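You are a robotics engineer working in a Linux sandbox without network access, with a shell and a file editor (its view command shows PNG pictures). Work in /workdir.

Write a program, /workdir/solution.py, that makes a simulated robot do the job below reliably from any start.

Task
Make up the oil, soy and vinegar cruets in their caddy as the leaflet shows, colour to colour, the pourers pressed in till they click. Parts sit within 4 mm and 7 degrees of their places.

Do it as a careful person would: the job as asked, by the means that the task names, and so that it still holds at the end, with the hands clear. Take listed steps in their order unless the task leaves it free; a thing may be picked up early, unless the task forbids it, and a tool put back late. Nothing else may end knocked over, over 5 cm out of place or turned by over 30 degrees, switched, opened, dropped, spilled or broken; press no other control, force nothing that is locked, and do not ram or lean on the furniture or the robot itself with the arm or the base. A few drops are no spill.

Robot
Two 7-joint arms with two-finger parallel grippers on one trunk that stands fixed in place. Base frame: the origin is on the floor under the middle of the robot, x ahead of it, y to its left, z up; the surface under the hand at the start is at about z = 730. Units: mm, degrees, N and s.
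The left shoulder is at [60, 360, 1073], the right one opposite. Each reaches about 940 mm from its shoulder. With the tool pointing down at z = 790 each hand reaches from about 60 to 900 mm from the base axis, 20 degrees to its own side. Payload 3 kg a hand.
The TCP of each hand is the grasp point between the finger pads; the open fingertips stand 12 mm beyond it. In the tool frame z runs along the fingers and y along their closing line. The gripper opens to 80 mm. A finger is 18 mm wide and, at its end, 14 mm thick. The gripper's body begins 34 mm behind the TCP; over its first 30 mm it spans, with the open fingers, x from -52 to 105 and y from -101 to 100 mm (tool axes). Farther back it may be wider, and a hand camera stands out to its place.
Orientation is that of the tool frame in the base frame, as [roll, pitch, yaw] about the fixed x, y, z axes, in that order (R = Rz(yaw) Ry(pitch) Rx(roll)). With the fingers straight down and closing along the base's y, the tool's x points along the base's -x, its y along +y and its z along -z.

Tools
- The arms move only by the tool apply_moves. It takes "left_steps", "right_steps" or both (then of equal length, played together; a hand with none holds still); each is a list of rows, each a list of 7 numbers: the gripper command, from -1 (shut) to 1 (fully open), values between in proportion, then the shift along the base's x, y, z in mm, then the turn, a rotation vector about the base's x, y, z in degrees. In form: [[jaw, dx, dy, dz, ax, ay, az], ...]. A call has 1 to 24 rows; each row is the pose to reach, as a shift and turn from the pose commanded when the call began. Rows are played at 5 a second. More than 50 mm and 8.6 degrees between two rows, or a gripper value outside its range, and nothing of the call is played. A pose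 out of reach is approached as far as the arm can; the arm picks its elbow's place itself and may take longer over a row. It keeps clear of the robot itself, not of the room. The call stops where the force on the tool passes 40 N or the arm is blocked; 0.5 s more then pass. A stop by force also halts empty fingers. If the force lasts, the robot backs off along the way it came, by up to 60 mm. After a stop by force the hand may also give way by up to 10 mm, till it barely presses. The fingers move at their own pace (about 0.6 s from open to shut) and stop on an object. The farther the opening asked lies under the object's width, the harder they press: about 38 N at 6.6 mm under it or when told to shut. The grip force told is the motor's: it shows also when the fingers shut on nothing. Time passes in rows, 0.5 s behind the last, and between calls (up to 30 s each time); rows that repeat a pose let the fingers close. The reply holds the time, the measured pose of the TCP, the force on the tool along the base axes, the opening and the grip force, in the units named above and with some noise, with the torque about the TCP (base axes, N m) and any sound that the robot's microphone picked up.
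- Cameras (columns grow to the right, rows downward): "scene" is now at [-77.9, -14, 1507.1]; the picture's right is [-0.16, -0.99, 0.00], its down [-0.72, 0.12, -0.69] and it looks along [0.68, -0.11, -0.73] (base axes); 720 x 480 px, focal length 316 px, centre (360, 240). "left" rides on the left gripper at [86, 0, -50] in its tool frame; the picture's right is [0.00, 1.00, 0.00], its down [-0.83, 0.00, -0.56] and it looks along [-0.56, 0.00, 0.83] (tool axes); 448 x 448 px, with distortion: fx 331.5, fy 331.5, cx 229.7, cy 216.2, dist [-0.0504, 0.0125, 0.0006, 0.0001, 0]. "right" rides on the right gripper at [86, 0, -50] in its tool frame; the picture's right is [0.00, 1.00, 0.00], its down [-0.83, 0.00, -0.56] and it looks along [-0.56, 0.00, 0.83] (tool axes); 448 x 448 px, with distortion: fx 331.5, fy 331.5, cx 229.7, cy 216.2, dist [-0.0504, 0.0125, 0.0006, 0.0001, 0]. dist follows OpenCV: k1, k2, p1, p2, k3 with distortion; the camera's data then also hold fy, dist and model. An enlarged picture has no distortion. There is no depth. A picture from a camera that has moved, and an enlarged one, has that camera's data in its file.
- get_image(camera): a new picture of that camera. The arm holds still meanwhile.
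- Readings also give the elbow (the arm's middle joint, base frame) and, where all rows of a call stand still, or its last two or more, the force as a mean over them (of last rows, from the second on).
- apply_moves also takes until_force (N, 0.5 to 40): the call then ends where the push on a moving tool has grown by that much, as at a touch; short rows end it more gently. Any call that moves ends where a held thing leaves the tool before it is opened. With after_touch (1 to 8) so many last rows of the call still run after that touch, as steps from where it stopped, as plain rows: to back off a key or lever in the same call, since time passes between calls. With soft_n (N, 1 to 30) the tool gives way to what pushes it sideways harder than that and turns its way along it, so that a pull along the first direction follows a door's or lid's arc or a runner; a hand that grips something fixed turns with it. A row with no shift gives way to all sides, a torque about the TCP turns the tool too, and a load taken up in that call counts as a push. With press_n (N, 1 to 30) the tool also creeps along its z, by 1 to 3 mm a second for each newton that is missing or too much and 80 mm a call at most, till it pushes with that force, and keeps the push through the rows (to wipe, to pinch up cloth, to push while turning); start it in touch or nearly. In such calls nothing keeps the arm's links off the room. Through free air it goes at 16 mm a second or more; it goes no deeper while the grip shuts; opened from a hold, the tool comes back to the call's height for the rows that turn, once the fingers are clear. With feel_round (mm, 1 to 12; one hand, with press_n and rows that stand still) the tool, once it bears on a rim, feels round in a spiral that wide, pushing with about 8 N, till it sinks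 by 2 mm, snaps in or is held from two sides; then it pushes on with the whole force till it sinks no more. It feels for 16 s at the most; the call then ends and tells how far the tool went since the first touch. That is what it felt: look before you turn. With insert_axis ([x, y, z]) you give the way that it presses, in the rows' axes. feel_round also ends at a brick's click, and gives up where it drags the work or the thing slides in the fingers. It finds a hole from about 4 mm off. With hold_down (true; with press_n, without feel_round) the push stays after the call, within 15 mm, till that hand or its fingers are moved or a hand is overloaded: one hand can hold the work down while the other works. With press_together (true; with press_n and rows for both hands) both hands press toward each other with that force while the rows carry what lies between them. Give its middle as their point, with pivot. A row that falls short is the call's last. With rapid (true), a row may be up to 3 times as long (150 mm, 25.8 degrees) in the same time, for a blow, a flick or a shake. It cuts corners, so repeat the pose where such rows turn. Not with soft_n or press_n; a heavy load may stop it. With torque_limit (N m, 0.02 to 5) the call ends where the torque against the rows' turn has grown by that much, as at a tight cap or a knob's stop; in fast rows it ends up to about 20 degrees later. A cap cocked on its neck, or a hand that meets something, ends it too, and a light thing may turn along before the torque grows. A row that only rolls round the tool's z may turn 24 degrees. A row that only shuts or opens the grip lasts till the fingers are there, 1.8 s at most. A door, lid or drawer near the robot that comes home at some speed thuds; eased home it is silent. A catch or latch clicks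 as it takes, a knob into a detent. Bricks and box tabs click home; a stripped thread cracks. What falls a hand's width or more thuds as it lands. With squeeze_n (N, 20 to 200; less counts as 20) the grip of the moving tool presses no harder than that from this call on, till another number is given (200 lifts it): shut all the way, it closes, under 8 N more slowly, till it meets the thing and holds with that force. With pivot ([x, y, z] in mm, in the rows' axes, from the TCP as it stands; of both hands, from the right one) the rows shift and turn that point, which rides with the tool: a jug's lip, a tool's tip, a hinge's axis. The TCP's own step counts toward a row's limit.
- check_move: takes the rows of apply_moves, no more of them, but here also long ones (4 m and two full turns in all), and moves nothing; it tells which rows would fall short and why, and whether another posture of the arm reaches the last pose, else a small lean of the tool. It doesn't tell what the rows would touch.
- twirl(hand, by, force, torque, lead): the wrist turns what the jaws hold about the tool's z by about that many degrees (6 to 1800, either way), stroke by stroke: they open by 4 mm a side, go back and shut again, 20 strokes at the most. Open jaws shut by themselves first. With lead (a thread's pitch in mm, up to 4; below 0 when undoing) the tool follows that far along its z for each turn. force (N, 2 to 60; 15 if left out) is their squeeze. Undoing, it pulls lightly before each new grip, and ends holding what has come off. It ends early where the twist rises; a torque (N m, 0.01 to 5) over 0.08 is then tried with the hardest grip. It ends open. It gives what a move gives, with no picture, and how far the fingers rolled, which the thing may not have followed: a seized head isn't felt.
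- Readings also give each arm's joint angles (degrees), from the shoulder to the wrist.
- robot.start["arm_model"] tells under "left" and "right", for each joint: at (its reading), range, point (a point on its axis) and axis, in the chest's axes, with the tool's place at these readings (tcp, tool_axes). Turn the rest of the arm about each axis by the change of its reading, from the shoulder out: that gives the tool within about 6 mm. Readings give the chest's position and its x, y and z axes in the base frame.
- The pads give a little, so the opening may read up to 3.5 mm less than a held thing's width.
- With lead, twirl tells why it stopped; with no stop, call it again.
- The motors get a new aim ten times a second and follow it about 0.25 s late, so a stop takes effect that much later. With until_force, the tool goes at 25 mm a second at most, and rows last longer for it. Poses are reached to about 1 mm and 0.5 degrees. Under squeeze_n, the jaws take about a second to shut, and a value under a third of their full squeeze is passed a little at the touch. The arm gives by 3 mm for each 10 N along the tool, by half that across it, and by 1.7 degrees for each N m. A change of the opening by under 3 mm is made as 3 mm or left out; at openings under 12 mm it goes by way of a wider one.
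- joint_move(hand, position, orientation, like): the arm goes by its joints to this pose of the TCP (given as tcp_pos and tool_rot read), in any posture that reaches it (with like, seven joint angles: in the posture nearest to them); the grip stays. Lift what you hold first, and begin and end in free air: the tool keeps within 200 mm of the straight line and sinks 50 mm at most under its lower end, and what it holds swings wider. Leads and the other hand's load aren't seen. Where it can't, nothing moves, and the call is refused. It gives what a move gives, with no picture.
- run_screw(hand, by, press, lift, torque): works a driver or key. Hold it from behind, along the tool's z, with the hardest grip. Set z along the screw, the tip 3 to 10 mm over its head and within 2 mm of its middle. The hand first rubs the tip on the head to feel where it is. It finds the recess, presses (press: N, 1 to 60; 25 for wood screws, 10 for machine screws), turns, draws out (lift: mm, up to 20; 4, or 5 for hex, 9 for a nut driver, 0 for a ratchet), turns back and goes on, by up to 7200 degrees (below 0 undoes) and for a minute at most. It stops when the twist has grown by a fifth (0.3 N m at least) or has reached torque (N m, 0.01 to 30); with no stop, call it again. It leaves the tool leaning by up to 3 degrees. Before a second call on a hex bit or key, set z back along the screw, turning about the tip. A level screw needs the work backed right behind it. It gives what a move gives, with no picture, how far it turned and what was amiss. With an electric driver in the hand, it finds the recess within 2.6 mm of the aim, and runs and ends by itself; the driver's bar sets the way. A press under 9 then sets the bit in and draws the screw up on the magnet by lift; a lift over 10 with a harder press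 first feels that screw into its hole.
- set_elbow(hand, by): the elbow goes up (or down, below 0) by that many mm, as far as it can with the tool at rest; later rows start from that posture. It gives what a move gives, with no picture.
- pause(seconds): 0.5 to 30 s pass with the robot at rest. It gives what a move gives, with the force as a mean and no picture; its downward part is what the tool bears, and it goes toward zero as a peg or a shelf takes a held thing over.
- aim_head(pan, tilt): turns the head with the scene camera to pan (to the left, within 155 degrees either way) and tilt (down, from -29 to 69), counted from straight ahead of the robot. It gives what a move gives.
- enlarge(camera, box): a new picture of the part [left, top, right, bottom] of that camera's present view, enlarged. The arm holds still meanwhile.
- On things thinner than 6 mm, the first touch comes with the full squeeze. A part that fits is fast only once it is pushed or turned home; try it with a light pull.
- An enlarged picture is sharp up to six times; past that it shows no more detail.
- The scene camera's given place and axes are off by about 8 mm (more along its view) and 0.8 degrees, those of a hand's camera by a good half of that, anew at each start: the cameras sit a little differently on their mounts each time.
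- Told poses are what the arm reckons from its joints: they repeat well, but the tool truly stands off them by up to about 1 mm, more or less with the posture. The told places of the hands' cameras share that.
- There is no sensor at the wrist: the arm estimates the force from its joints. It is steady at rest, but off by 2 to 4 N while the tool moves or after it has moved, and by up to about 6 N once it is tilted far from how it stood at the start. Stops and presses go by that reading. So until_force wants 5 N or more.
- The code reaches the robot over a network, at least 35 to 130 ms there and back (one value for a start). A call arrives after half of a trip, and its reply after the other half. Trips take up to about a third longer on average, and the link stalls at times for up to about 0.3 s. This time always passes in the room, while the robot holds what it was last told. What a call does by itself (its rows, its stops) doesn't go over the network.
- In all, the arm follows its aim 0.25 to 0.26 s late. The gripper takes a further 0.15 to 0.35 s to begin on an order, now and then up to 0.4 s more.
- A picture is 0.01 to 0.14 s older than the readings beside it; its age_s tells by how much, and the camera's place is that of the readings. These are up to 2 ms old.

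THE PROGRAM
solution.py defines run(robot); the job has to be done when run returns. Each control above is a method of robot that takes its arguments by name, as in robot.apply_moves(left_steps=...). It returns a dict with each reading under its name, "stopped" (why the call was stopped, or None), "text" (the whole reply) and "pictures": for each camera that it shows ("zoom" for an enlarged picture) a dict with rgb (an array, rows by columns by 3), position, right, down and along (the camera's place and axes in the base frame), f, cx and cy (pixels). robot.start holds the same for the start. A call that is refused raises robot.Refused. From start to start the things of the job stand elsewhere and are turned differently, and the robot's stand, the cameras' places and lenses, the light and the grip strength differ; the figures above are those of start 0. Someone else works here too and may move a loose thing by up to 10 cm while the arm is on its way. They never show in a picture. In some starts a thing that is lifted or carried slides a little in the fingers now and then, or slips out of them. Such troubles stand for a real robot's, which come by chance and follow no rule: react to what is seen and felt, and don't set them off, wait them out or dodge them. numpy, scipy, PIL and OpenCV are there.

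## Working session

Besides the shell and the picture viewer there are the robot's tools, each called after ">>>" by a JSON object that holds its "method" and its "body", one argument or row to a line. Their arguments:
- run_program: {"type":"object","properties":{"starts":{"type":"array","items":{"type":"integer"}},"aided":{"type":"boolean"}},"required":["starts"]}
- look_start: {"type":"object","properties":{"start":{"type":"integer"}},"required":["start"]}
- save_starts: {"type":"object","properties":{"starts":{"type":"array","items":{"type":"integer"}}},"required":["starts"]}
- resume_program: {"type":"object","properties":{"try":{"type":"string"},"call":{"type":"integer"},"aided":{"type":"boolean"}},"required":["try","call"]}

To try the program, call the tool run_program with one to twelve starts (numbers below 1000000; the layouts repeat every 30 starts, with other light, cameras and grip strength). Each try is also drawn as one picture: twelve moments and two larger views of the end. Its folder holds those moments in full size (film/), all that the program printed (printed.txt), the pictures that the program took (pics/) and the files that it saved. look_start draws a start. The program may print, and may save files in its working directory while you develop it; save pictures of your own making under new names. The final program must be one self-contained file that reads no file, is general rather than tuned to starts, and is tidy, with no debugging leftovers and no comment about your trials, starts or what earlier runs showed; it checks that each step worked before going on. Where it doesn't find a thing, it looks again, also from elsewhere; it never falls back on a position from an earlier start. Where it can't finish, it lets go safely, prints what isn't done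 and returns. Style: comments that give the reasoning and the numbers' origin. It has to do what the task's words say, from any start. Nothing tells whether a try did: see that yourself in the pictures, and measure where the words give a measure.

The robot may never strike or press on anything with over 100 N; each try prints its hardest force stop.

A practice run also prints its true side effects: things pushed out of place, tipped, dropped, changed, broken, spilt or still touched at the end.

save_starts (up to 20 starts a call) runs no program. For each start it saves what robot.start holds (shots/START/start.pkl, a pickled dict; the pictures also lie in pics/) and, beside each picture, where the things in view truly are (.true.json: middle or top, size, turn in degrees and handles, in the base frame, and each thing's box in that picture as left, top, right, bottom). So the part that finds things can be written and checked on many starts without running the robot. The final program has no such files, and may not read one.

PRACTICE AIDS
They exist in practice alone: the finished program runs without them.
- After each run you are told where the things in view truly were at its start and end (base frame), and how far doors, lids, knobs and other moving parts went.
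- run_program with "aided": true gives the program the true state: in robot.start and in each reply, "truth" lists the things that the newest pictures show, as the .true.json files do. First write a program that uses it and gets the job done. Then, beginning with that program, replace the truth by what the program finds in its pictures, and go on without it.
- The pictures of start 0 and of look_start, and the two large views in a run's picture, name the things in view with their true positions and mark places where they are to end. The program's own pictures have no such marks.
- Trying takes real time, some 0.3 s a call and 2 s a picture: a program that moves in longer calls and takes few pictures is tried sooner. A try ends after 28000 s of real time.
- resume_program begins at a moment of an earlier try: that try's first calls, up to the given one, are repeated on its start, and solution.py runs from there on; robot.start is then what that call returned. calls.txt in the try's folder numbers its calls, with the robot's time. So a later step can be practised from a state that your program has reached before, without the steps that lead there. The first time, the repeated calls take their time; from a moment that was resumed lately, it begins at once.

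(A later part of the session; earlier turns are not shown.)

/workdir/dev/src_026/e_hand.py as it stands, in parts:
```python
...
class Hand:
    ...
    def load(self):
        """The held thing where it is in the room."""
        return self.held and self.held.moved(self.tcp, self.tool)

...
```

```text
truly, at the end (base frame, mm): oil cruet middle [653.0, -32.0, 826.0], turned 129.0 degrees; drip ring middle [652.0, -32.0, 882.0], turned -165.0 degrees; dust cap middle [653.0, -32.0, 933.0], turned 2.0 degrees; soy cruet middle [653.0, -119.0, 826.0], turned 116.0 degrees; drip ring middle [653.0, -120.0, 882.0], turned -165.0 degrees; dust cap middle [654.0, -207.0, 933.0], turned 50.0 degrees; vinegar cruet middle [653.0, -207.0, 826.0], turned -156.0 degrees; drip ring middle [654.0, -207.0, 882.0], turned -96.0 degrees; dust cap middle [653.0, -119.0, 933.0], turned 169.0 degrees; pourer middle [653.0, -32.0, 911.0], turned 18.0 degrees; pourer middle [653.0, -119.0, 911.0], turned 108.0 degrees; pourer middle [653.0, -207.0, 911.0], turned 108.0 degrees
e
  DBG after 0.79 [0.2  0.28 0.78] tilt 0.7
  DBG flip 0.81 0.03 0.67 [-0. -0.  1.] 0.81 0.03 0.12 [ 0. -0. -1.]
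  DBG inspect black cap 0.85 [ 793.38 -507.06  757.5 ] [-0. -0.  1.] moved [ 0.65 -0.41  0.  ]
DBG black cap: seat right cost 0.2 (22, 17, 0, 14.4, 0) 33.0 lean 0 [ 793.38 -507.06  766.      0.     -0.    -30.  ]
  DBG hover 0.08 [ 5.65 -2.99  0.08]
Setback: the black cap is not under the fingers
  DBG flip 0.00 0.05 0.00 [0. 0. 1.] 0.00 0.01 0.00 [ 0.  0. -1.]
  DBG inspect black cap 0.05 [ 793.38 -507.06  757.5 ] [0. 0. 1.] moved [ 0.  0. -0.]
  DBG found black cap 0.74 [ 817. -451.  750.] tilt 90
  DBG flip 0.88 1.05 0.49 [0.4 0.9 0. ] 0.77 0.04 0.31 [-0.4 -0.9 -0. ]
  DBG inspect black cap 1.13 [ 815.07 -452.39  750.46] [0.43 0.9  0.  ] moved [-0.86  0.01 -0.  ]
DBG black cap: move right cost 17.1 (22, 17, 0, 14.4, 0) 55.5 lean 90 [ 817.88 -446.53  759.06    0.     -0.     19.42]
  DBG hover 0.89 [-0.31 -0.49 -0.02]
  DBG width 15.5 4.1 17
  DBG put [438.57  64.5  738.47] [0. 1. 0.] [438.58  86.19 746.83  -0.1    0.1   90.  ] False [ 0.42  0.01 -0.13]
  DBG flip 0.59 0.22 0.37 [ 0.2  0.9 -0.3] 0.56 0.02 0.39 [-0.2 -0.9  0.4]
  DBG inspect black cap 0.81 [439.05  74.56 738.87] [ 0.2   0.91 -0.35] moved [ 0.49 -5.44  0.4 ]
DBG black cap: move right cost 21.3 (15, 17, 0.6, 14.4, 0) 33.0 lean 90 [439.61  77.03 747.11 -19.89   4.46  77.37]
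  DBG hover 0.26 [-0.65  0.64  0.02]
Setback: the black cap is not under the fingers
  DBG flip 0.79 0.32 0.47 [-0.  1.  0.] 0.77 0.03 0.36 [ 0. -1. -0.]
  DBG inspect black cap 1.04 [439.85  73.89 738.45] [-0.02  1.    0.  ] moved [ 0.79 -0.67 -0.42]
DBG black cap: move left cost 9.8 (25, 17, 0.4, 14.4, 0) 33.0 lean 57 [439.68  84.48 746.73 -32.99  -0.51 -89.11]
  DBG hover 0.96 [-0.13  0.51 -0.17]
  DBG width 15.5 4.2 17
  DBG put [438.57  80.   730.  ] [0. 0. 1.] [440.78  71.77 756.3   55.04  14.8  -74.95] False [ 0.02 -0.77  0.1 ]
  DBG flip 0.93 0.03 0.69 [ 0. -0.  1.] 0.93 0.03 0.12 [ 0. -0. -1.]
  DBG inspect black cap 0.96 [438.79  80.85 745.5 ] [ 0. -0.  1.] moved [ 0.22  0.85 -0.  ]
DBG black cap: seat right cost 0.7 (22, 17, 0, 14.4, 0) 33.0 lean 0 [438.79  80.85 754.     0.     0.    45.  ]
  DBG hover 0.94 [-0.12 -0.67  0.02]
  DBG width 15.8 3.2 17
  DBG gauge 0.94 [-0.02  0.31  0.01] 0.0
  DBG gauge 0.90 [-0.01  0.46  0.02] 0.0
  DBG aim 0.63 [-0.24 -0.11  0.02]
  DBG spread 1.0 5.0 height 59.2
  DBG press 14 17.9 None
  DBG press 22 0.9 None
  DBG after 0.93 [0.29 0.2  0.78] tilt 0.9
cpu 221 s

start 18: the program ran to its end; ended at 1026 s after 561 calls; force stops 0; side effects: none; picture: runs/026_start18/film.png
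truly, at the start (base frame, mm): oil cruet middle [708.0, 572.0, 756.0], turned -1.0 degrees; drip ring middle [505.0, -17.0, 748.0], turned 117.0 degrees; dust cap middle [745.0, 34.0, 757.0], turned 69.0 degrees; soy cruet middle [790.0, 379.0, 812.0], turned 55.0 degrees; drip ring middle [588.0, -205.0, 748.0], turned 22.0 degrees; dust cap middle [764.0, -205.0, 757.0], turned -67.0 degrees; vinegar cruet middle [557.0, 128.0, 812.0], turned -139.0 degrees; drip ring middle [505.0, -218.0, 748.0], turned -169.0 degrees; dust cap middle [691.0, -311.0, 757.0], turned -10.0 degrees; pourer middle [829.0, 74.0, 758.0], turned 28.0 degrees; pourer middle [710.0, -218.0, 758.0], turned 25.0 degrees; pourer middle [746.0, -284.0, 758.0], turned -40.0 degrees; bottle caddy middle [653.0, 80.0, 762.0], turned -90.0 degrees; long bamboo board middle [673.0, 80.0, 745.0], turned -90.0 degrees
truly, at the end (base frame, mm): oil cruet middle [654.0, 168.0, 826.0], turned 31.0 degrees; drip ring middle [653.0, 169.0, 882.0], turned 148.0 degrees; dust cap middle [654.0, 168.0, 933.0], turned 89.0 degrees; soy cruet middle [654.0, 80.0, 826.0], turned 24.0 degrees; drip ring middle [654.0, 80.0, 882.0], turned 44.0 degrees; dust cap middle [655.0, 81.0, 933.0], turned -49.0 degrees; vinegar cruet middle [654.0, -7.0, 826.0], turned -138.0 degrees; drip ring middle [653.0, -7.0, 882.0], turned -165.0 degrees; dust cap middle [654.0, -7.0, 933.0], turned -40.0 degrees; pourer middle [654.0, 168.0, 911.0], turned -43.0 degrees; pourer middle [654.0, 80.0, 911.0], turned 100.0 degrees; pourer middle [654.0, -7.0, 911.0], turned 49.0 degrees; green tray middle [423.0, -685.0, 745.0], turned -90.0 degrees
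t cost 3.5 (46, 8.8, 0.2, 0, 0) 24.8 lean 45 [ 487.65 -320.12  763.2    18.94    0.55   91.66]
  DBG hover 0.85 [ 1.05 -2.56 -0.14]
  DBG width 7.8 42.2 8.8
  DBG gauge 0.56 [ 0.17 -0.09  0.51] 0.0
  DBG gauge 0.20 [ 0.28 -0.02 -0.3 ] 0.0
  DBG put [ 439.12 -240.    730.  ] [0. 0. 1.] [ 443.83 -238.73  777.16  -11.79   43.69   15.1 ] True [-0.23  0.13  2.04]
  DBG inspect blue pourer 0.72 [ 439.54 -238.47  762.01] [-0.  0.  1.] moved [0.42 1.53 0.01]
DBG blue pourer: seat left cost 0.6 (43, 8.8, 0, 0, 0) 24.8 lean 0 [ 439.54 -238.47  775.01   -0.     -0.01  -60.  ]
  DBG hover 0.74 [-0.    0.39  0.05]
  DBG width 9.0 42.1 8.8
  DBG gauge 0.92 [-0.    1.01  0.51] 0.1
  DBG gauge 0.84 [-0.03 -0.17 -1.17] 0.1
  DBG aim 0.74 [0.5  0.77 0.01]
  DBG in (0, 0) False height 125.1
  DBG press 14 1.0 snap
  DBG after 0.62 [-0.44 -0.02  0.59] tilt 1.1
  DBG flip 0.98 0.05 0.81 [0. 0. 1.] 0.98 0.03 0.21 [ 0. -0. -1.]
  DBG inspect black cap 1.03 [439.48 -79.86 745.51] [0. 0. 1.] moved [0.37 0.14 0.01]
DBG black cap: seat left cost 0.7 (22, 17, 0, 14.4, 0) 33.0 lean 0 [439.48 -79.86 754.01  -0.     0.   -45.  ]
  DBG hover 0.99 [0.05 0.29 0.02]
  DBG width 15.3 5.1 17
  DBG gauge 0.78 [0.01 0.61 0.03] 0.0
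  DBG gauge 0.65 [0.   0.21 0.04] 0.0
  DBG aim 0.61 [0.15 0.61 0.03]
  DBG spread 1.3 4.4 height 60.7
  DBG press 14 0.6 None
  DBG after 0.94 [ 0.17 -0.57  0.79] tilt 0.7
  DBG flip 0.99 0.01 0.75 [0. 0. 1.] 0.99 0.02 0.30 [ 0. -0. -1.]
  DBG inspect black cap 1.00 [ 764.56 -203.95  757.51] [0. 0. 1.] moved [-0.47  0.75  0.01]
DBG black cap: seat right cost 0.3 (22, 17, 0, 14.4, 0) 33.0 lean 0 [ 764.56 -203.95  766.01   -0.      0.     15.  ]
  DBG hover 1.00 [-0.13  0.01  0.06]
  DBG width 14.9 4.8 17
  DBG gauge 0.59 [-0.06  0.37 -0.28] 0.0
  DBG gauge 0.88 [-0.04 -0.06 -0.11] 0.0
  DBG aim 0.65 [ 0.58 -0.14  0.04]
  DBG spread 1.1 4.3 height 59.4
  DBG press 14 0.2 None
  DBG after 0.94 [0.22 0.3  1.01] tilt 0.7
  DBG flip 0.99 0.03 0.82 [0. 0. 1.] 0.99 0.02 0.36 [ 0. -0. -1.]
  DBG inspect black cap 1.02 [ 691.58 -309.86  757.51] [0. 0. 1.] moved [-0.23  0.75  0.01]
DBG black cap: seat right cost 0.5 (22, 17, 0, 14.4, 0) 33.0 lean 0 [ 691.58 -309.86  766.01   -0.      0.     60.  ]
  DBG hover 0.90 [-0.13 -0.08  0.05]
  DBG width 15.5 5.5 17
  DBG gauge 0.90 [0.03 0.25 0.25] 0.0
  DBG gauge 0.87 [-0.02  0.28 -0.03] 0.0
  DBG aim 0.61 [-0.02 -0.13  0.04]
  DBG spread 0.9 4.0 height 59.4
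  DBG press 14 0.4 None
  DBG after 0.98 [0.24 0.1  0.88] tilt 0.7
cpu 164 s

start 19: the program ran to its end; ended at 1030 s after 564 calls; force stops 0; side effects: none; picture: runs/026_start19/film.png
truly, at the start (base frame, mm): oil cruet middle [839.0, 382.0, 812.0], turned -134.0 degrees; drip ring middle [560.0, -125.0, 748.0], turned -18.0 degrees; dust cap middle [756.0, -98.0, 757.0], turned 92.0 degrees; soy cruet middle [691.0, 409.0, 812.0], turned -75.0 degrees; drip ring middle [522.0, -303.0, 748.0], turned -87.0 degrees; dust cap middle [803.0, -287.0, 757.0], turned -40.0 degrees; vinegar cruet middle [610.0, 285.0, 812.0], turned -73.0 degrees; drip ring middle [551.0, -415.0, 736.0], turned 21.0 degrees; dust cap middle [697.0, -369.0, 757.0], turned -53.0 degrees; pourer middle [730.0, -195.0, 758.0], turned 107.0 degrees; pourer middle [725.0, -254.0, 758.0], turned -167.0 degrees; pourer middle [778.0, -369.0, 758.0], turned 35.0 degrees; green tray middle [423.0, -735.0, 745.0], turned -90.0 degrees
truly, at the end (base frame, mm): oil cruet middle [654.0, 118.0, 826.0], turned -150.0 degrees; drip ring middle [655.0, 118.0, 882.0], turned 10.0 degrees; dust cap middle [654.0, 118.0, 933.0], turned -165.0 degrees; soy cruet middle [653.0, 31.0, 826.0], turned -105.0 degrees; drip ring middle [653.0, 31.0, 882.0], turned -78.0 degrees; dust cap middle [653.0, 31.0, 933.0], turned -28.0 degrees; vinegar cruet middle [653.0, -58.0, 826.0], turned -89.0 degrees; drip ring middle [654.0, -58.0, 882.0], turned -34.0 degrees; dust cap middle [654.0, -58.0, 933.0], turned 17.0 degrees; pourer middle [654.0, 118.0, 911.0], turned 154.0 degrees; pourer middle [653.0, 31.0, 911.0], turned 76.0 degrees; pourer middle [653.0, -58.0,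 911.0], turned 139.0 degrees; green tray middle [423.0, -735.0, 745.0], turned -90.0 degrees
, 0, 0, 0) 24.8 lean 0 [ 437.86 -238.56  775.01    0.     -0.01  -60.  ]
  DBG hover 0.76 [0.15 0.2  0.07]
  DBG width 9.0 39.7 8.8
  DBG gauge 0.91 [-0.02  0.82 -0.15] 0.1
  DBG gauge 0.93 [-0.02  0.17 -1.49] 0.1
  DBG aim 0.78 [ 0.12 -0.03  0.02]
  DBG in (0, 0) True height 125.7
  DBG press 14 2.7 None
  DBG press 22 1.7 snap
  DBG after 0.54 [-0.26 -0.2   1.04] tilt 0.9
  DBG flip 0.96 0.01 0.36 [0. 0. 1.] 0.96 0.01 0.08 [ 0.  0. -1.]
  DBG inspect black cap 0.97 [756.01 -97.35 757.5 ] [0. 0. 1.] moved [-0.16 -1.35 -0.02]
DBG black cap: move right cost 2.3 (22, 17, 0, 14.4, 0) 33.0 lean 20 [756.6  -97.69 765.88  10.    17.32 -30.  ]
  DBG hover 0.95 [ 0.06 -0.11  0.04]
  DBG width 15.4 5.1 17
  DBG put [438.22   0.   730.  ] [0. 0. 1.] [438.78   0.56 753.96 -14.11  14.17  44.87] False [0.72 0.34 0.14]
  DBG flip 0.93 0.01 0.56 [ 0. -0.  1.] 0.93 0.01 0.10 [-0. -0. -1.]
  DBG inspect black cap 0.94 [439.43   1.63 745.5 ] [ 0. -0.  1.] moved [1.21 1.63 0.  ]
DBG black cap: seat left cost 0.8 (22, 17, 0, 14.4, 0) 33.0 lean 0 [439.43   1.63 754.     0.     0.   -45.  ]
  DBG hover 0.97 [-0.   -0.08  0.06]
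  DBG width 15.2 4.8 17
  DBG gauge 0.81 [0.02 0.98 0.13] 0.0
  DBG gauge 0.50 [-0.02 -0.05 -0.08] 0.0
  DBG aim 0.58 [ 0.29 -0.31  0.03]
  DBG spread 1.1 4.4 height 59.2
  DBG press 14 -0.2 None
  DBG after 0.80 [0.43 0.08 1.04] tilt 1.1
  DBG flip 0.90 0.03 0.37 [ 0. -0.  1.] 0.76 0.01 0.10 [ 0. -0. -1.]
  DBG inspect black cap 0.93 [ 802.63 -285.78  757.5 ] [ 0. -0.  1.] moved [-1.11 -1.52 -0.01]
DBG black cap: seat right cost 0.3 (22, 17, 0, 14.4, 0) 33.0 lean 0 [ 802.63 -285.78  766.      0.      0.01   15.  ]
  DBG hover 0.90 [ 0.18 -0.69  0.06]
  DBG width 15.4 4.2 17
  DBG gauge 0.86 [-0.05  0.25 -0.22] 0.0
  DBG gauge 0.88 [-0.09 -0.05 -0.41] 0.0
  DBG aim 0.62 [ 0.36 -0.96  0.03]
  DBG spread 1.1 3.9 height 57.7
  DBG press 14 -1.3 None
  DBG after 0.80 [ 0.27 -0.03  0.96] tilt 0.4
  DBG flip 0.78 0.01 0.51 [ 0. -0.  1.] 0.79 0.01 0.10 [ 0. -0. -1.]
  DBG inspect black cap 0.80 [ 696.81 -367.92  757.5 ] [ 0. -0.  1.] moved [-1.17 -0.83 -0.  ]
DBG black cap: seat right cost 0.4 (22, 17, 0, 14.4, 0) 33.0 lean 0 [ 696.81 -367.92  766.      0.      0.01  -45.  ]
  DBG hover 0.88 [-0.36  0.03  0.07]
  DBG width 15.4 5.2 17
  DBG gauge 0.80 [-0.03  0.54 -0.09] 0.0
  DBG gauge 0.30 [-0.1  -0.43 -0.54] 0.0
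  DBG aim 0.46 [-0.26 -1.23  0.02]
  DBG spread 1.1 5.3 height 60.2
  DBG press 14 -0.9 None
  DBG after 0.86 [ 0.57 -0.17  1.3 ] tilt 1.0
cpu 103 s

start 21: the program ran to its end; ended at 1088 s after 628 calls; force stops 0; side effects: none; picture: runs/026_start21/film.png
truly, at the start (base frame, mm): oil cruet middle [825.0, 281.0, 812.0], turned -143.0 degrees; drip ring middle [558.0, -189.0, 748.0], turned -30.0 degrees; dust cap middle [738.0, 34.0, 757.0], turned -39.0 degrees; soy cruet middle [711.0, 238.0, 812.0], turned 158.0 degrees; drip ring middle [522.0, -322.0, 748.0], turned 155.0 degrees; dust cap middle [747.0, -345.0, 757.0], turned 139.0 degrees; vinegar cruet middle [547.0, -18.0, 812.0], turned -139.0 degrees; drip ring middle [582.0, -438.0, 742.0], turned 78.0 degrees; dust cap middle [677.0, -397.0, 757.0], turned 9.0 degrees; pourer middle [793.0, -139.0, 758.0], turned 1.0 degrees; pourer middle [651.0, -213.0, 758.0], turned 65.0 degrees; pourer middle [721.0, -407.0, 758.0], turned 80.0 degrees; bottle caddy middle [653.0, -20.0, 762.0], turned -90.0 degrees; long bamboo board middle [673.0, -20.0, 745.0], turned -90.0 degrees
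truly, at the end (base frame, mm): oil cruet middle [654.0, 68.0, 826.0], turned -173.0 degrees; drip ring middle [654.0, 68.0, 882.0], turned -16.0 degrees; dust cap middle [654.0, -108.0, 933.0], turned 97.0 degrees; soy cruet middle [654.0, -20.0, 826.0], turned 143.0 degrees; drip ring middle [653.0, -20.0, 882.0], turned 176.0 degrees; dust cap middle [654.0, 69.0, 933.0], turned 173.0 degrees; vinegar cruet middle [654.0, -108.0, 826.0], turned -139.0 degrees; drip ring middle [654.0, -108.0, 882.0], turned -160.0 degrees; dust cap middle [654.0, -20.0, 933.0], turned -27.0 degrees; pourer middle [654.0, 68.0, 911.0], turned -4.0 degrees; pourer middle [654.0, -20.0, 911.0], turned 106.0 degrees; pourer middle [654.0, -108.0, 911.0], turned 106.0 degrees; green tray middle [423.0, -785.0, 745.0], turned -90.0 degrees
0.  1.] moved [-0.3  -0.52  0.  ]
DBG black cap: seat right cost 0.5 (22, 17, 0, 14.4, 0) 33.0 lean 0 [ 676.97 -397.79  766.      0.      0.     60.  ]
  DBG hover 0.82 [-0.04 -0.3   0.02]
  DBG width 15.5 4.0 17
  DBG gauge 0.84 [-0.08 -0.38 -0.32] 0.0
  DBG gauge 0.87 [-0.05  0.08 -0.11] 0.0
  DBG aim 0.65 [ 0.06 -0.68  0.03]
  DBG spread 1.0 2.8 height 60.1
  DBG press 14 19.2 None
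  DBG press 22 0.5 None
  DBG after 0.83 [0.29 0.09 0.86] tilt 1.1
  DBG found black cap 0.47 [ 682. -149.  750.] tilt 90
  DBG found black cap 0.73 [361. 107. 734.] tilt 90
  DBG flip 0.81 0.02 0.23 [ 0.6 -0.8 -0. ] 0.94 0.25 0.24 [-0.6  0.8  0. ]
  DBG inspect black cap 1.19 [360.03 106.28 738.46] [-0.62  0.78  0.  ] moved [-0.61  0.22  0.  ]
DBG black cap: move right cost 13.1 (22, 17, 0, 14.4, 0) 33.0 lean 90 [355.98 111.37 747.06   0.     0.   128.5 ]
  DBG hover 0.86 [ 0.13 -0.8   0.04]
  DBG width 15.4 4.3 17
Setback: the black cap has slipped out of the fingers
  DBG found black cap 0.63 [403. 132. 738.] tilt 90
  DBG flip 0.88 0.95 0.49 [-0.9 -0.4  0. ] 0.82 0.01 0.49 [0.9 0.4 0. ]
  DBG inspect black cap 1.13 [402.26 130.64 738.46] [-0.92 -0.39  0.  ] moved [-0.06 -0.5  -0.01]
DBG black cap: move right cost 12.4 (22, 17, 0, 14.4, 0) 33.0 lean 90 [396.27 128.12 747.06  -0.     0.01  22.86]
  DBG hover 0.77 [-0.73 -0.83 -0.09]
  DBG width 15.4 4.1 17
  DBG put [438.31  95.5  738.47] [-0. -1.  0.] [438.29  73.74 747.3   -0.09  -0.1   90.  ] False [ 0.01 -0.54 -0.4 ]
  DBG flip 0.89 0.82 0.40 [ 0. -1.  0.] 0.70 0.02 0.29 [-0.1  1.   0. ]
  DBG inspect black cap 1.14 [437.98  80.04 738.45] [ 0.03 -1.    0.  ] moved [-0.33  0.04 -0.02]
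DBG black cap: move right cost 10.0 (25, 17, 0.4, 14.4, 0) 33.0 lean 57 [438.32  69.46 746.73  32.98   1.09  91.89]
  DBG hover 0.80 [ 0.21 -1.63 -0.12]
  DBG width 15.7 3.6 17
  DBG put [438.31  80.   730.  ] [0. 0. 1.] [438.34  88.16 756.62 -56.99   0.2   89.8 ] False [ 0.26 -0.06  0.68]
  DBG flip 0.87 0.02 0.50 [-0. -0.  1.] 0.88 0.02 0.10 [ 0. -0. -1.]
  DBG inspect black cap 0.89 [438.87  79.7  745.5 ] [-0. -0.  1.] moved [ 0.56 -0.3  -0.  ]
DBG black cap: seat right cost 0.8 (22, 17, 0, 14.4, 0) 33.0 lean 0 [438.87  79.7  754.     0.    -0.    45.  ]
  DBG hover 0.89 [-0.25 -0.93  0.04]
  DBG width 15.5 6.1 17
  DBG gauge 0.87 [0.   0.03 0.1 ] 0.0
  DBG gauge 0.74 [ 0.01 -0.09  0.12] 0.0
  DBG aim 0.59 [-0.19 -0.52  0.03]
  DBG spread 1.1 3.1 height 58.8
  DBG press 14 0.5 None
  DBG after 0.84 [ 0.5  -0.34  1.06] tilt 0.9
cpu 119 s

start 24: the program ran to its end; ended at 1166 s after 627 calls; force stops 0; side effects: none; picture: runs/026_start24/film.png
truly, at the start (base frame, mm): oil cruet middle [750.0, 409.0, 812.0], turned 42.0 degrees; drip ring middle [514.0, -78.0, 748.0], turned 51.0 degrees; soy cruet middle [771.0, 318.0, 812.0], turned 49.0 degrees; drip ring middle [554.0, -338.0, 742.0], turned -90.0 degrees; dust cap middle [758.0, -234.0, 757.0], turned -64.0 degrees; vinegar cruet middle [405.0, 191.0, 756.0], turned -90.0 degrees; drip ring middle [590.0, -180.0, 748.0], turned 7.0 degrees; dust cap middle [645.0, -87.0, 757.0], turned 136.0 degrees; pourer middle [735.0, 34.0, 758.0], turned 148.0 degrees; pourer middle [738.0, -331.0, 747.0], turned -39.0 degrees; pourer middle [669.0, -280.0, 758.0], turned 148.0 degrees; green tray middle [423.0, -685.0, 745.0], turned -90.0 degrees; bottle caddy middle [653.0, 80.0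, 762.0], turned -90.0 degrees
truly, at the end (base frame, mm): oil cruet middle [653.0, 168.0, 826.0], turned 29.0 degrees; drip ring middle [653.0, 168.0, 882.0], turned 102.0 degrees; dust cap middle [653.0, 79.0, 933.0], turned -126.0 degrees; soy cruet middle [653.0, 79.0, 826.0], turned 18.0 degrees; drip ring middle [652.0, 80.0, 882.0], turned 49.0 degrees; dust cap middle [653.0, -7.0, 933.0], turned -48.0 degrees; vinegar cruet middle [653.0, -7.0, 826.0], turned 55.0 degrees; drip ring middle [653.0, -8.0, 882.0], turned 44.0 degrees; dust cap middle [653.0, 168.0, 933.0], turned -124.0 degrees; pourer middle [653.0, 168.0, 911.0], turned 88.0 degrees; pourer middle [653.0, 79.0, 911.0], turned 137.0 degrees; pourer middle [653.0, -7.0, 911.0], turned 148.0 degrees; green tray middle [423.0, -685.0, 745.0], turned -90.0 degrees
0.03 0.91 0.04]
  DBG width 7.6 41.3 8.8
  DBG gauge 0.44 [ 0.08 -0.01  0.21] 0.0
  DBG gauge 0.39 [ 0.45  0.1  -0.15] 0.0
  DBG put [438.16  80.   730.  ] [0. 0. 1.] [436.76  85.21 774.06 -67.49 -18.17 105.06] False [ 0.14 -0.01  0.14]
  DBG inspect blue pourer 0.76 [437.95  78.64 762.01] [-0.  0.  1.] moved [-0.22 -1.36  0.01]
DBG blue pourer: seat left cost 0.6 (43, 8.8, 0, 0, 0) 24.8 lean 0 [437.95  78.65 775.01  -0.    -0.   -45.  ]
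  DBG hover 0.70 [-0.31  0.11  0.04]
  DBG width 9.1 41.3 8.8
  DBG gauge 0.93 [-0.02 -0.71 -0.08] 0.1
  DBG gauge 0.89 [-0.   -0.04  0.65] 0.1
  DBG aim 0.82 [ 0.19 -0.74  0.01]
  DBG in (0, 0) False height 124.1
  DBG press 14 0.1 snap
  DBG after 0.60 [-0.36  0.43  0.4 ] tilt 0.8
  DBG flip 0.93 0.03 0.83 [ 0. -0.  1.] 0.93 0.01 0.43 [ 0.  0. -1.]
  DBG inspect black cap 0.97 [644.33 -87.76 757.51] [ 0. -0.  1.] moved [-0.9   0.11  0.01]
DBG black cap: seat right cost 4.1 (25, 17, 0.4, 14.4, 0) 33.0 lean 0 [644.33 -87.76 769.01   0.     0.   -45.  ]
  DBG hover 0.85 [-0.08  0.22 -0.01]
  DBG width 15.2 3.8 17
  DBG gauge 0.53 [-0.12 -0.23  2.52] 0.0
  DBG gauge 0.76 [ 0.   -0.07  0.04] 0.0
  DBG aim 0.69 [-0.53 -0.15  0.04]
  DBG spread 0.4 1.8 height 56.1
  DBG press 14 20.1 None
  DBG press 22 19.9 None
  DBG press 30 20.1 None
  DBG press 34 0.5 None
  DBG after 0.99 [-0.21  0.19  0.15] tilt 0.2
  DBG flip 0.98 0.01 0.77 [0. 0. 1.] 0.99 0.00 0.15 [ 0. -0. -1.]
  DBG inspect black cap 0.99 [387.27  -2.55 745.5 ] [0. 0. 1.] moved [-0.89 -2.55  0.  ]
DBG black cap: seat left cost 0.5 (22, 17, 0, 14.4, 0) 33.0 lean 0 [387.27  -2.55 754.    -0.     0.   -60.  ]
  DBG hover 1.00 [-0.03  0.1   0.01]
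  DBG width 15.2 3.8 17
  DBG gauge 0.76 [ 0.   -0.53  0.11] 0.0
  DBG gauge 0.49 [ 0.04 -0.1   0.17] 0.0
  DBG aim 0.64 [ 0.03 -0.44  0.04]
  DBG spread 1.5 4.7 height 58.7
  DBG press 14 0.9 None
  DBG after 0.87 [-0.22 -0.72  0.67] tilt 0.5
  DBG flip 0.99 0.01 0.85 [ 0. -0.  1.] 0.99 0.02 0.23 [ 0. -0. -1.]
  DBG inspect black cap 1.01 [ 757.26 -234.8   757.5 ] [ 0. -0.  1.] moved [-1.05  0.11 -0.  ]
DBG black cap: seat right cost 0.2 (22, 17, 0, 14.4, 0) 33.0 lean 0 [ 757.26 -234.8   766.      0.      0.     15.  ]
  DBG hover 1.00 [ 0.06 -0.1   0.04]
  DBG width 15.2 4.7 17
  DBG gauge 0.56 [-0.05 -0.34 -0.19] 0.0
  DBG gauge 0.77 [-0.   -0.24  0.1 ] 0.0
  DBG aim 0.64 [-0.47  0.71  0.04]
  DBG spread 1.1 4.7 height 59.3
  DBG press 14 16.9 None
  DBG press 22 -0.1 None
  DBG after 0.87 [0.12 0.24 0.5 ] tilt 0.8
cpu 109 s

start 25: the program ran to its end; ended at 910 s after 527 calls; force stops 0; side effects: none; picture: runs/026_start25/film.png
truly, at the start (base frame, mm): oil cruet middle [761.0, 214.0, 812.0], turned -115.0 degrees; drip ring middle [532.0, -325.0, 748.0], turned 93.0 degrees; dust cap middle [768.0, -339.0, 757.0], turned 0.0 degrees; soy cruet middle [825.0, 129.0, 812.0], turned 48.0 degrees; drip ring middle [572.0, -539.0, 742.0], turned -122.0 degrees; dust cap middle [675.0, -446.0, 757.0], turned 1.0 degrees; vinegar cruet middle [638.0, 122.0, 812.0], turned 17.0 degrees; drip ring middle [499.0, -433.0, 746.0], turned -114.0 degrees; dust cap middle [714.0, -405.0, 757.0], turned 30.0 degrees; pourer middle [757.0, -193.0, 758.0], turned 136.0 degrees; pourer middle [707.0, -549.0, 747.0], turned -94.0 degrees; pourer middle [736.0, -469.0, 758.0], turned 99.0 degrees; bottle caddy middle [653.0, -120.0, 762.0],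 turned -90.0 degrees; long bamboo board middle [673.0, -120.0, 745.0], turned -90.0 degrees
truly, at the end (base frame, mm): oil cruet middle [653.0, -31.0, 826.0], turned -133.0 degrees; drip ring middle [653.0, -32.0, 882.0], turned 109.0 degrees; dust cap middle [653.0, -31.0, 933.0], turned -46.0 degrees; soy cruet middle [654.0, -119.0, 826.0], turned 17.0 degrees; drip ring middle [654.0, -118.0, 882.0], turned -14.0 degrees; dust cap middle [653.0, -207.0, 933.0], turned 72.0 degrees; vinegar cruet middle [653.0, -208.0, 826.0], turned -14.0 degrees; drip ring middle [653.0, -207.0, 882.0], turned -126.0 degrees; dust cap middle [654.0, -119.0, 933.0], turned 74.0 degrees; pourer middle [653.0, -31.0, 911.0], turned 71.0 degrees; pourer middle [654.0, -119.0, 911.0], turned 7.0 degrees; pourer middle [653.0, -208.0, 911.0], turned 26.0 degrees
   3.11   98.94]
  DBG hover 0.69 [0.19 0.54 0.02]
  DBG width 8.2 44.2 8.8
  DBG gauge 0.17 [0.03 0.02 0.08] 0.0
  DBG gauge 0.40 [-22.7    0.01   8.07] 0.0
  DBG put [ 438.81 -240.    730.  ] [0. 0. 1.] [ 441.33 -235.65  773.92  -60.79   35.3    59.85] True [0.17 0.35 2.88]
  DBG inspect blue pourer 0.72 [ 438.59 -239.44  762.01] [-0.  0.  1.] moved [-0.22  0.56  0.01]
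DBG blue pourer: seat right cost 2.6 (43, 8.8, 0, 0, 0) 24.8 lean 0 [ 438.59 -239.44  775.01   -0.     -0.01   15.  ]
  DBG hover 0.75 [-0.45 -0.32  0.04]
  DBG width 9.0 44.0 8.8
  DBG gauge 0.96 [-0.01  0.78 -0.38] 0.1
  DBG gauge 0.93 [-0.01 -0.18 -0.21] 0.1
  DBG aim 0.76 [-1.23  0.16  0.  ]
  DBG in (0, 0) True height 124.5
  DBG press 14 0.5 snap
  DBG after 0.64 [-0.37 -0.16  0.59] tilt 0.8
  DBG flip 1.00 0.03 0.74 [0. 0. 1.] 1.00 0.03 0.13 [ 0. -0. -1.]
  DBG inspect black cap 1.03 [ 768.26 -337.86  757.5 ] [0. 0. 1.] moved [-0.62  1.26 -0.  ]
DBG black cap: seat right cost 0.5 (22, 17, 0, 14.4, 0) 33.0 lean 0 [ 768.26 -337.86  766.     -0.      0.     75.  ]
  DBG hover 0.99 [ 0.42 -0.51  0.03]
  DBG width 15.1 5.1 17
  DBG gauge 0.77 [-0.04 -0.07 -0.08] 0.0
  DBG gauge 0.74 [0.01 0.36 0.14] 0.0
  DBG aim 0.63 [-0.49 -1.16  0.04]
  DBG spread 1.5 6.7 height 58.7
  DBG press 14 1.3 None
  DBG press 22 1.3 None
  DBG press 30 1.2 None
  DBG after 1.00 [0.02 0.48 1.01] tilt 0.8
  DBG flip 0.90 0.02 0.61 [-0.  0.  1.] 0.90 0.02 0.11 [ 0.  0. -1.]
  DBG inspect black cap 0.92 [ 714.46 -404.34  757.5 ] [-0.  0.  1.] moved [ 0.01  0.64 -0.01]
DBG black cap: seat right cost 2.8 (22, 17, 0, 14.4, 0) 33.0 lean 0 [ 714.46 -404.34  766.     -0.     -0.    -30.  ]
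  DBG hover 1.00 [-0.33  0.83  0.01]
  DBG width 15.1 5.0 17
  DBG gauge 0.60 [-0.06  0.16 -0.24] 0.0
  DBG gauge 0.60 [-0.03  0.14 -0.1 ] 0.0
  DBG aim 0.65 [-0.42 -0.92  0.04]
  DBG spread 1.5 6.9 height 62.0
  DBG press 14 1.1 None
  DBG after 0.87 [0.28 0.46 1.05] tilt 1.3
  DBG flip 0.84 0.03 0.67 [-0.  0.  1.] 0.84 0.03 0.13 [ 0. -0. -1.]
  DBG inspect black cap 0.87 [ 675.4  -444.54  757.5 ] [-0.  0.  1.] moved [-0.22  1.55 -0.01]
DBG black cap: seat right cost 0.5 (22, 17, 0, 14.4, 0) 33.0 lean 0 [ 675.4  -444.54  766.     -0.     -0.    -45.  ]
  DBG hover 0.89 [-0.17  0.28  0.01]
  DBG width 15.1 5.1 17
  DBG gauge 0.77 [0.04 0.67 0.27] 0.0
  DBG gauge 0.71 [-0.06 -0.46 -0.2 ] 0.0
  DBG aim 0.61 [ 0.22 -0.31  0.04]
  DBG spread 1.3 6.1 height 61.6
  DBG press 14 0.9 None
  DBG after 0.89 [0.43 0.23 1.12] tilt 1.7
cpu 99 s

start 27: the program ran to its end; ended at 1000 s after 566 calls; force stops 0; side effects: none; picture: runs/026_start27/film.png
truly, at the start (base frame, mm): oil cruet middle [745.0, 229.0, 812.0], turned -152.0 degrees; drip ring middle [638.0, -207.0, 748.0], turned 73.0 degrees; dust cap middle [825.0, -29.0, 757.0], turned 34.0 degrees; soy cruet middle [648.0, 327.0, 812.0], turned -5.0 degrees; drip ring middle [522.0, -430.0, 744.0], turned 97.0 degrees; dust cap middle [672.0, -418.0, 757.0], turned -61.0 degrees; vinegar cruet middle [561.0, 185.0, 812.0], turned -77.0 degrees; drip ring middle [556.0, -370.0, 748.0], turned -13.0 degrees; dust cap middle [816.0, -358.0, 757.0], turned -118.0 degrees; pourer middle [755.0, -158.0, 758.0], turned -53.0 degrees; pourer middle [780.0, -280.0, 758.0], turned -179.0 degrees; pourer middle [718.0, -278.0, 758.0], turned 75.0 degrees; bottle caddy middle [653.0, -20.0,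 762.0], turned -90.0 degrees; long bamboo board middle [673.0, -20.0, 745.0], turned -90.0 degrees
truly, at the end (base frame, mm): oil cruet middle [652.0, 68.0, 826.0], turned -166.0 degrees; drip ring middle [653.0, 68.0, 882.0], turned 87.0 degrees; dust cap middle [653.0, 69.0, 933.0], turned 127.0 degrees; soy cruet middle [653.0, -19.0, 826.0], turned -35.0 degrees; drip ring middle [652.0, -19.0, 882.0], turned 45.0 degrees; dust cap middle [653.0, -106.0, 933.0], turned -46.0 degrees; vinegar cruet middle [653.0, -107.0, 826.0], turned -108.0 degrees; drip ring middle [653.0, -107.0, 882.0], turned 0.0 degrees; dust cap middle [653.0, -19.0, 933.0], turned -88.0 degrees; pourer middle [652.0, 68.0, 911.0], turned 76.0 degrees; pourer middle [653.0, -19.0, 911.0], turned 49.0 degrees; pourer middle [653.0, -107.0, 911.0], turned 51.0 degrees; green tray middle [423.0, -785.0, 745.0], turned -90.0 degrees
 0, 0, 0) 24.8 lean 70 [438.16 228.67 751.53  20.    -0.2   89.43]
  DBG hover 0.77 [ 0.28 -1.28 -0.08]
  DBG width 8.3 25.0 8.8
  DBG gauge 0.19 [ 0.3  -0.05  0.82] 0.0
  DBG gauge 0.47 [-19.59  -0.     7.22] 0.0
  DBG put [438.43   0.   730.  ] [0. 0. 1.] [441.31   4.94 774.16 -60.47  35.26  59.75] False [0.19 0.76 0.14]
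  DBG inspect blue pourer 0.74 [438.65   1.74 762.01] [-0. -0.  1.] moved [0.22 1.74 0.01]
DBG blue pourer: seat right cost 0.6 (43, 8.8, 0, 0, 0) 24.8 lean 0 [438.65   1.74 775.01   0.    -0.    45.  ]
  DBG hover 0.80 [ 0.06 -0.36  0.04]
  DBG width 9.2 25.1 8.8
  DBG gauge 0.94 [0.   0.76 0.68] 0.1
  DBG gauge 0.91 [ 0.   -0.04  0.18] 0.1
  DBG aim 0.69 [-0.79 -0.02  0.  ]
  DBG in (0, 0) False height 123.4
  DBG press 14 0.4 None
  DBG press 22 -0.8 snap
  DBG after 0.64 [-0.52  0.07  0.54] tilt 0.8
  DBG flip 0.97 0.02 0.77 [-0. -0.  1.] 0.97 0.01 0.13 [ 0. -0. -1.]
  DBG inspect black cap 1.00 [439.44  81.39 745.5 ] [-0. -0.  1.] moved [1.01 1.39 0.  ]
DBG black cap: seat right cost 0.8 (22, 17, 0, 14.4, 0) 33.0 lean 0 [439.44  81.39 754.     0.    -0.    45.  ]
  DBG hover 0.94 [-0.71 -0.77 -0.03]
  DBG width 15.9 4.1 17
  DBG gauge 0.89 [-0.06  0.27 -0.1 ] 0.0
  DBG gauge 0.90 [0.   0.48 0.1 ] 0.0
  DBG aim 0.61 [-0.98 -1.06  0.04]
  DBG spread 0.7 1.7 height 57.8
  DBG press 14 0.3 None
  DBG after 1.00 [0.25 0.22 0.53] tilt 0.9
  DBG flip 0.96 0.02 0.72 [0. 0. 1.] 0.96 0.01 0.14 [ 0. -0. -1.]
  DBG inspect black cap 0.97 [ 816.23 -356.05  757.5 ] [0. 0. 1.] moved [-1.01  0.88 -0.  ]
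DBG black cap: seat right cost 0.2 (22, 17, 0, 14.4, 0) 33.0 lean 0 [ 816.23 -356.05  766.     -0.      0.     -0.  ]
  DBG hover 0.95 [-0.   -0.02  0.01]
  DBG width 15.6 3.9 17
  DBG gauge 0.80 [-0.01  0.63  0.  ] 0.0
  DBG gauge 1.00 [-0.05 -0.17 -0.11] 0.0
  DBG aim 0.66 [-1.12 -0.63  0.04]
  DBG spread 0.5 2.2 height 57.9
  DBG press 14 0.4 None
  DBG after 0.91 [0.22 0.39 0.88] tilt 1.3
  DBG flip 0.94 0.01 0.72 [0. 0. 1.] 0.94 0.01 0.14 [ 0. -0. -1.]
  DBG inspect black cap 0.95 [ 672.22 -416.2   757.5 ] [0. 0. 1.] moved [-0.62  0.87  0.  ]
DBG black cap: seat right cost 0.3 (22, 17, 0, 14.4, 0) 33.0 lean 0 [ 672.22 -416.2   766.     -0.      0.     15.  ]
  DBG hover 0.97 [-0.21 -0.26 -0.01]
  DBG width 15.6 3.8 17
  DBG gauge 0.86 [-0.02  0.87  0.01] 0.0
  DBG gauge 0.88 [-0.01 -0.07  0.03] 0.0
  DBG aim 0.62 [-0.22  0.26  0.04]
  DBG spread 0.7 1.5 height 57.2
  DBG press 14 0.3 None
  DBG after 0.99 [ 0.38 -0.    0.73] tilt 1.0
cpu 112 s
```

```bash
cd /workdir; for d in runs/026_start*; do echo "== ${d#runs/} snaps $(grep -c 'press.*snap' $d/printed.txt)"; grep -n -E "^(Setback|Not done)|down stop" $d/printed.txt | cut -c1-130; python3 - $d <<'E'
import pickle,sys
log=pickle.load(open(sys.argv[1]+'/spy.pkl','rb'))
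for i,(n,kw,o) in enumerate(log):
    s=o.get('stopped') or ''
    h=o.get('heard')
    if (s and 'as much as was asked' not in s) or (h and h!='snap'): print('    call',i,n,s[:95],'| heard',h)
E
done
```

```text
== 026_start13 snaps 3
== 026_start15 snaps 3
132:Setback: the blue pourer is not under the fingers
    call 486 apply_moves stopped in row 2 (left hand): the held thing left the tool; the commanded pose is now the measu | heard None
    call 488 apply_moves stopped in row 2 (left hand): the held thing left the tool; the commanded pose is now the measu | heard None
== 026_start16 snaps 3
106:  DBG down stop [ 0.32 -0.25 12.5 ]
107:Setback: the fingers met something on their way down to the green pourer
    call 495 apply_moves stopped in row 1 (right hand): the force on the tool passed its limit at 40 N (the readings are | heard None
== 026_start17 snaps 3
161:Setback: the black cap is not under the fingers
175:Setback: the black cap is not under the fingers
== 026_start18 snaps 3
130:Setback: the blue pourer has slipped out of the fingers
    call 396 apply_moves stopped in row 18 (right hand): the held thing left the tool; the commanded pose is now the mea | heard thud
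    call 509 apply_moves stopped in row 2 (right hand): the held thing left the tool; the commanded pose is now the meas | heard None
== 026_start19 snaps 3
81:Setback: the red pourer has slipped out of the fingers
86:  DBG down stop [-0.53 -0.71 12.49]
87:Setback: the fingers met something on their way down to the red pourer
99:Setback: the green pourer is not where it was seen
    call 237 apply_moves stopped in row 19 (right hand): the held thing left the tool; the commanded pose is now the mea | heard thud
== 026_start21 snaps 3
24:Setback: the red pourer has slipped out of the fingers
137:Setback: the black cap has slipped out of the fingers
169:Setback: the black cap has slipped out of the fingers
    call 77 apply_moves stopped in row 4 (right hand): the held thing left the tool; the commanded pose is now the meas | heard None
    call 403 apply_moves stopped in row 7 (left hand): the held thing left the tool; the commanded pose is now the measu | heard thud
    call 535 apply_moves stopped in row 6 (right hand): the held thing left the tool; the commanded pose is now the meas | heard None
== 026_start24 snaps 3
    call 99 apply_moves stopped in row 2 (left hand): the held thing left the tool; the commanded pose is now the measu | heard None
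    call 538 apply_moves stopped in row 2 (right hand): the held thing left the tool; the commanded pose is now the meas | heard None
== 026_start25 snaps 3
79:Setback: there is no free way for the left hand
== 026_start27 snaps 3
72:  DBG down stop [ 0.89 -0.    9.37]
73:Setback: the fingers met something on their way down to the green ring
== 026_start35 snaps 3
20:Setback: there is no way to take the red pourer
23:Setback: there is no way to take the red pourer
80:  DBG down stop [-0.21  0.27  0.95]
161:Setback: the left hand did not get where it was sent (stopped in row 2 (left hand): the held thing left the tool; the commande
    call 492 apply_moves stopped in row 1 (left hand): the force on the tool passed its limit at 40 N (the readings are  | heard None
    call 493 apply_moves stopped in row 2 (left hand): the held thing left the tool; the commanded pose is now the measu | heard None
    call 559 apply_moves stopped in row 2 (right hand): the held thing left the tool; the commanded pose is now the meas | heard None
== 026_start40 snaps 3
135:Setback: the blue pourer has slipped out of the fingers
151:Setback: the blue pourer has slipped out of the fingers
158:Setback: the blue pourer has slipped out of the fingers
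192:Setback: the black cap has slipped out of the fingers
    call 442 apply_moves stopped in row 6 (right hand): the held thing left the tool; the commanded pose is now the meas | heard thud
    call 498 apply_moves stopped in row 3 (right hand): the held thing left the tool; the commanded pose is now the meas | heard None
    call 524 apply_moves stopped in row 13 (right hand): the held thing left the tool; the commanded pose is now the mea | heard None
    call 634 apply_moves stopped in row 6 (left hand): the held thing left the tool; the commanded pose is now the measu | heard thud
```

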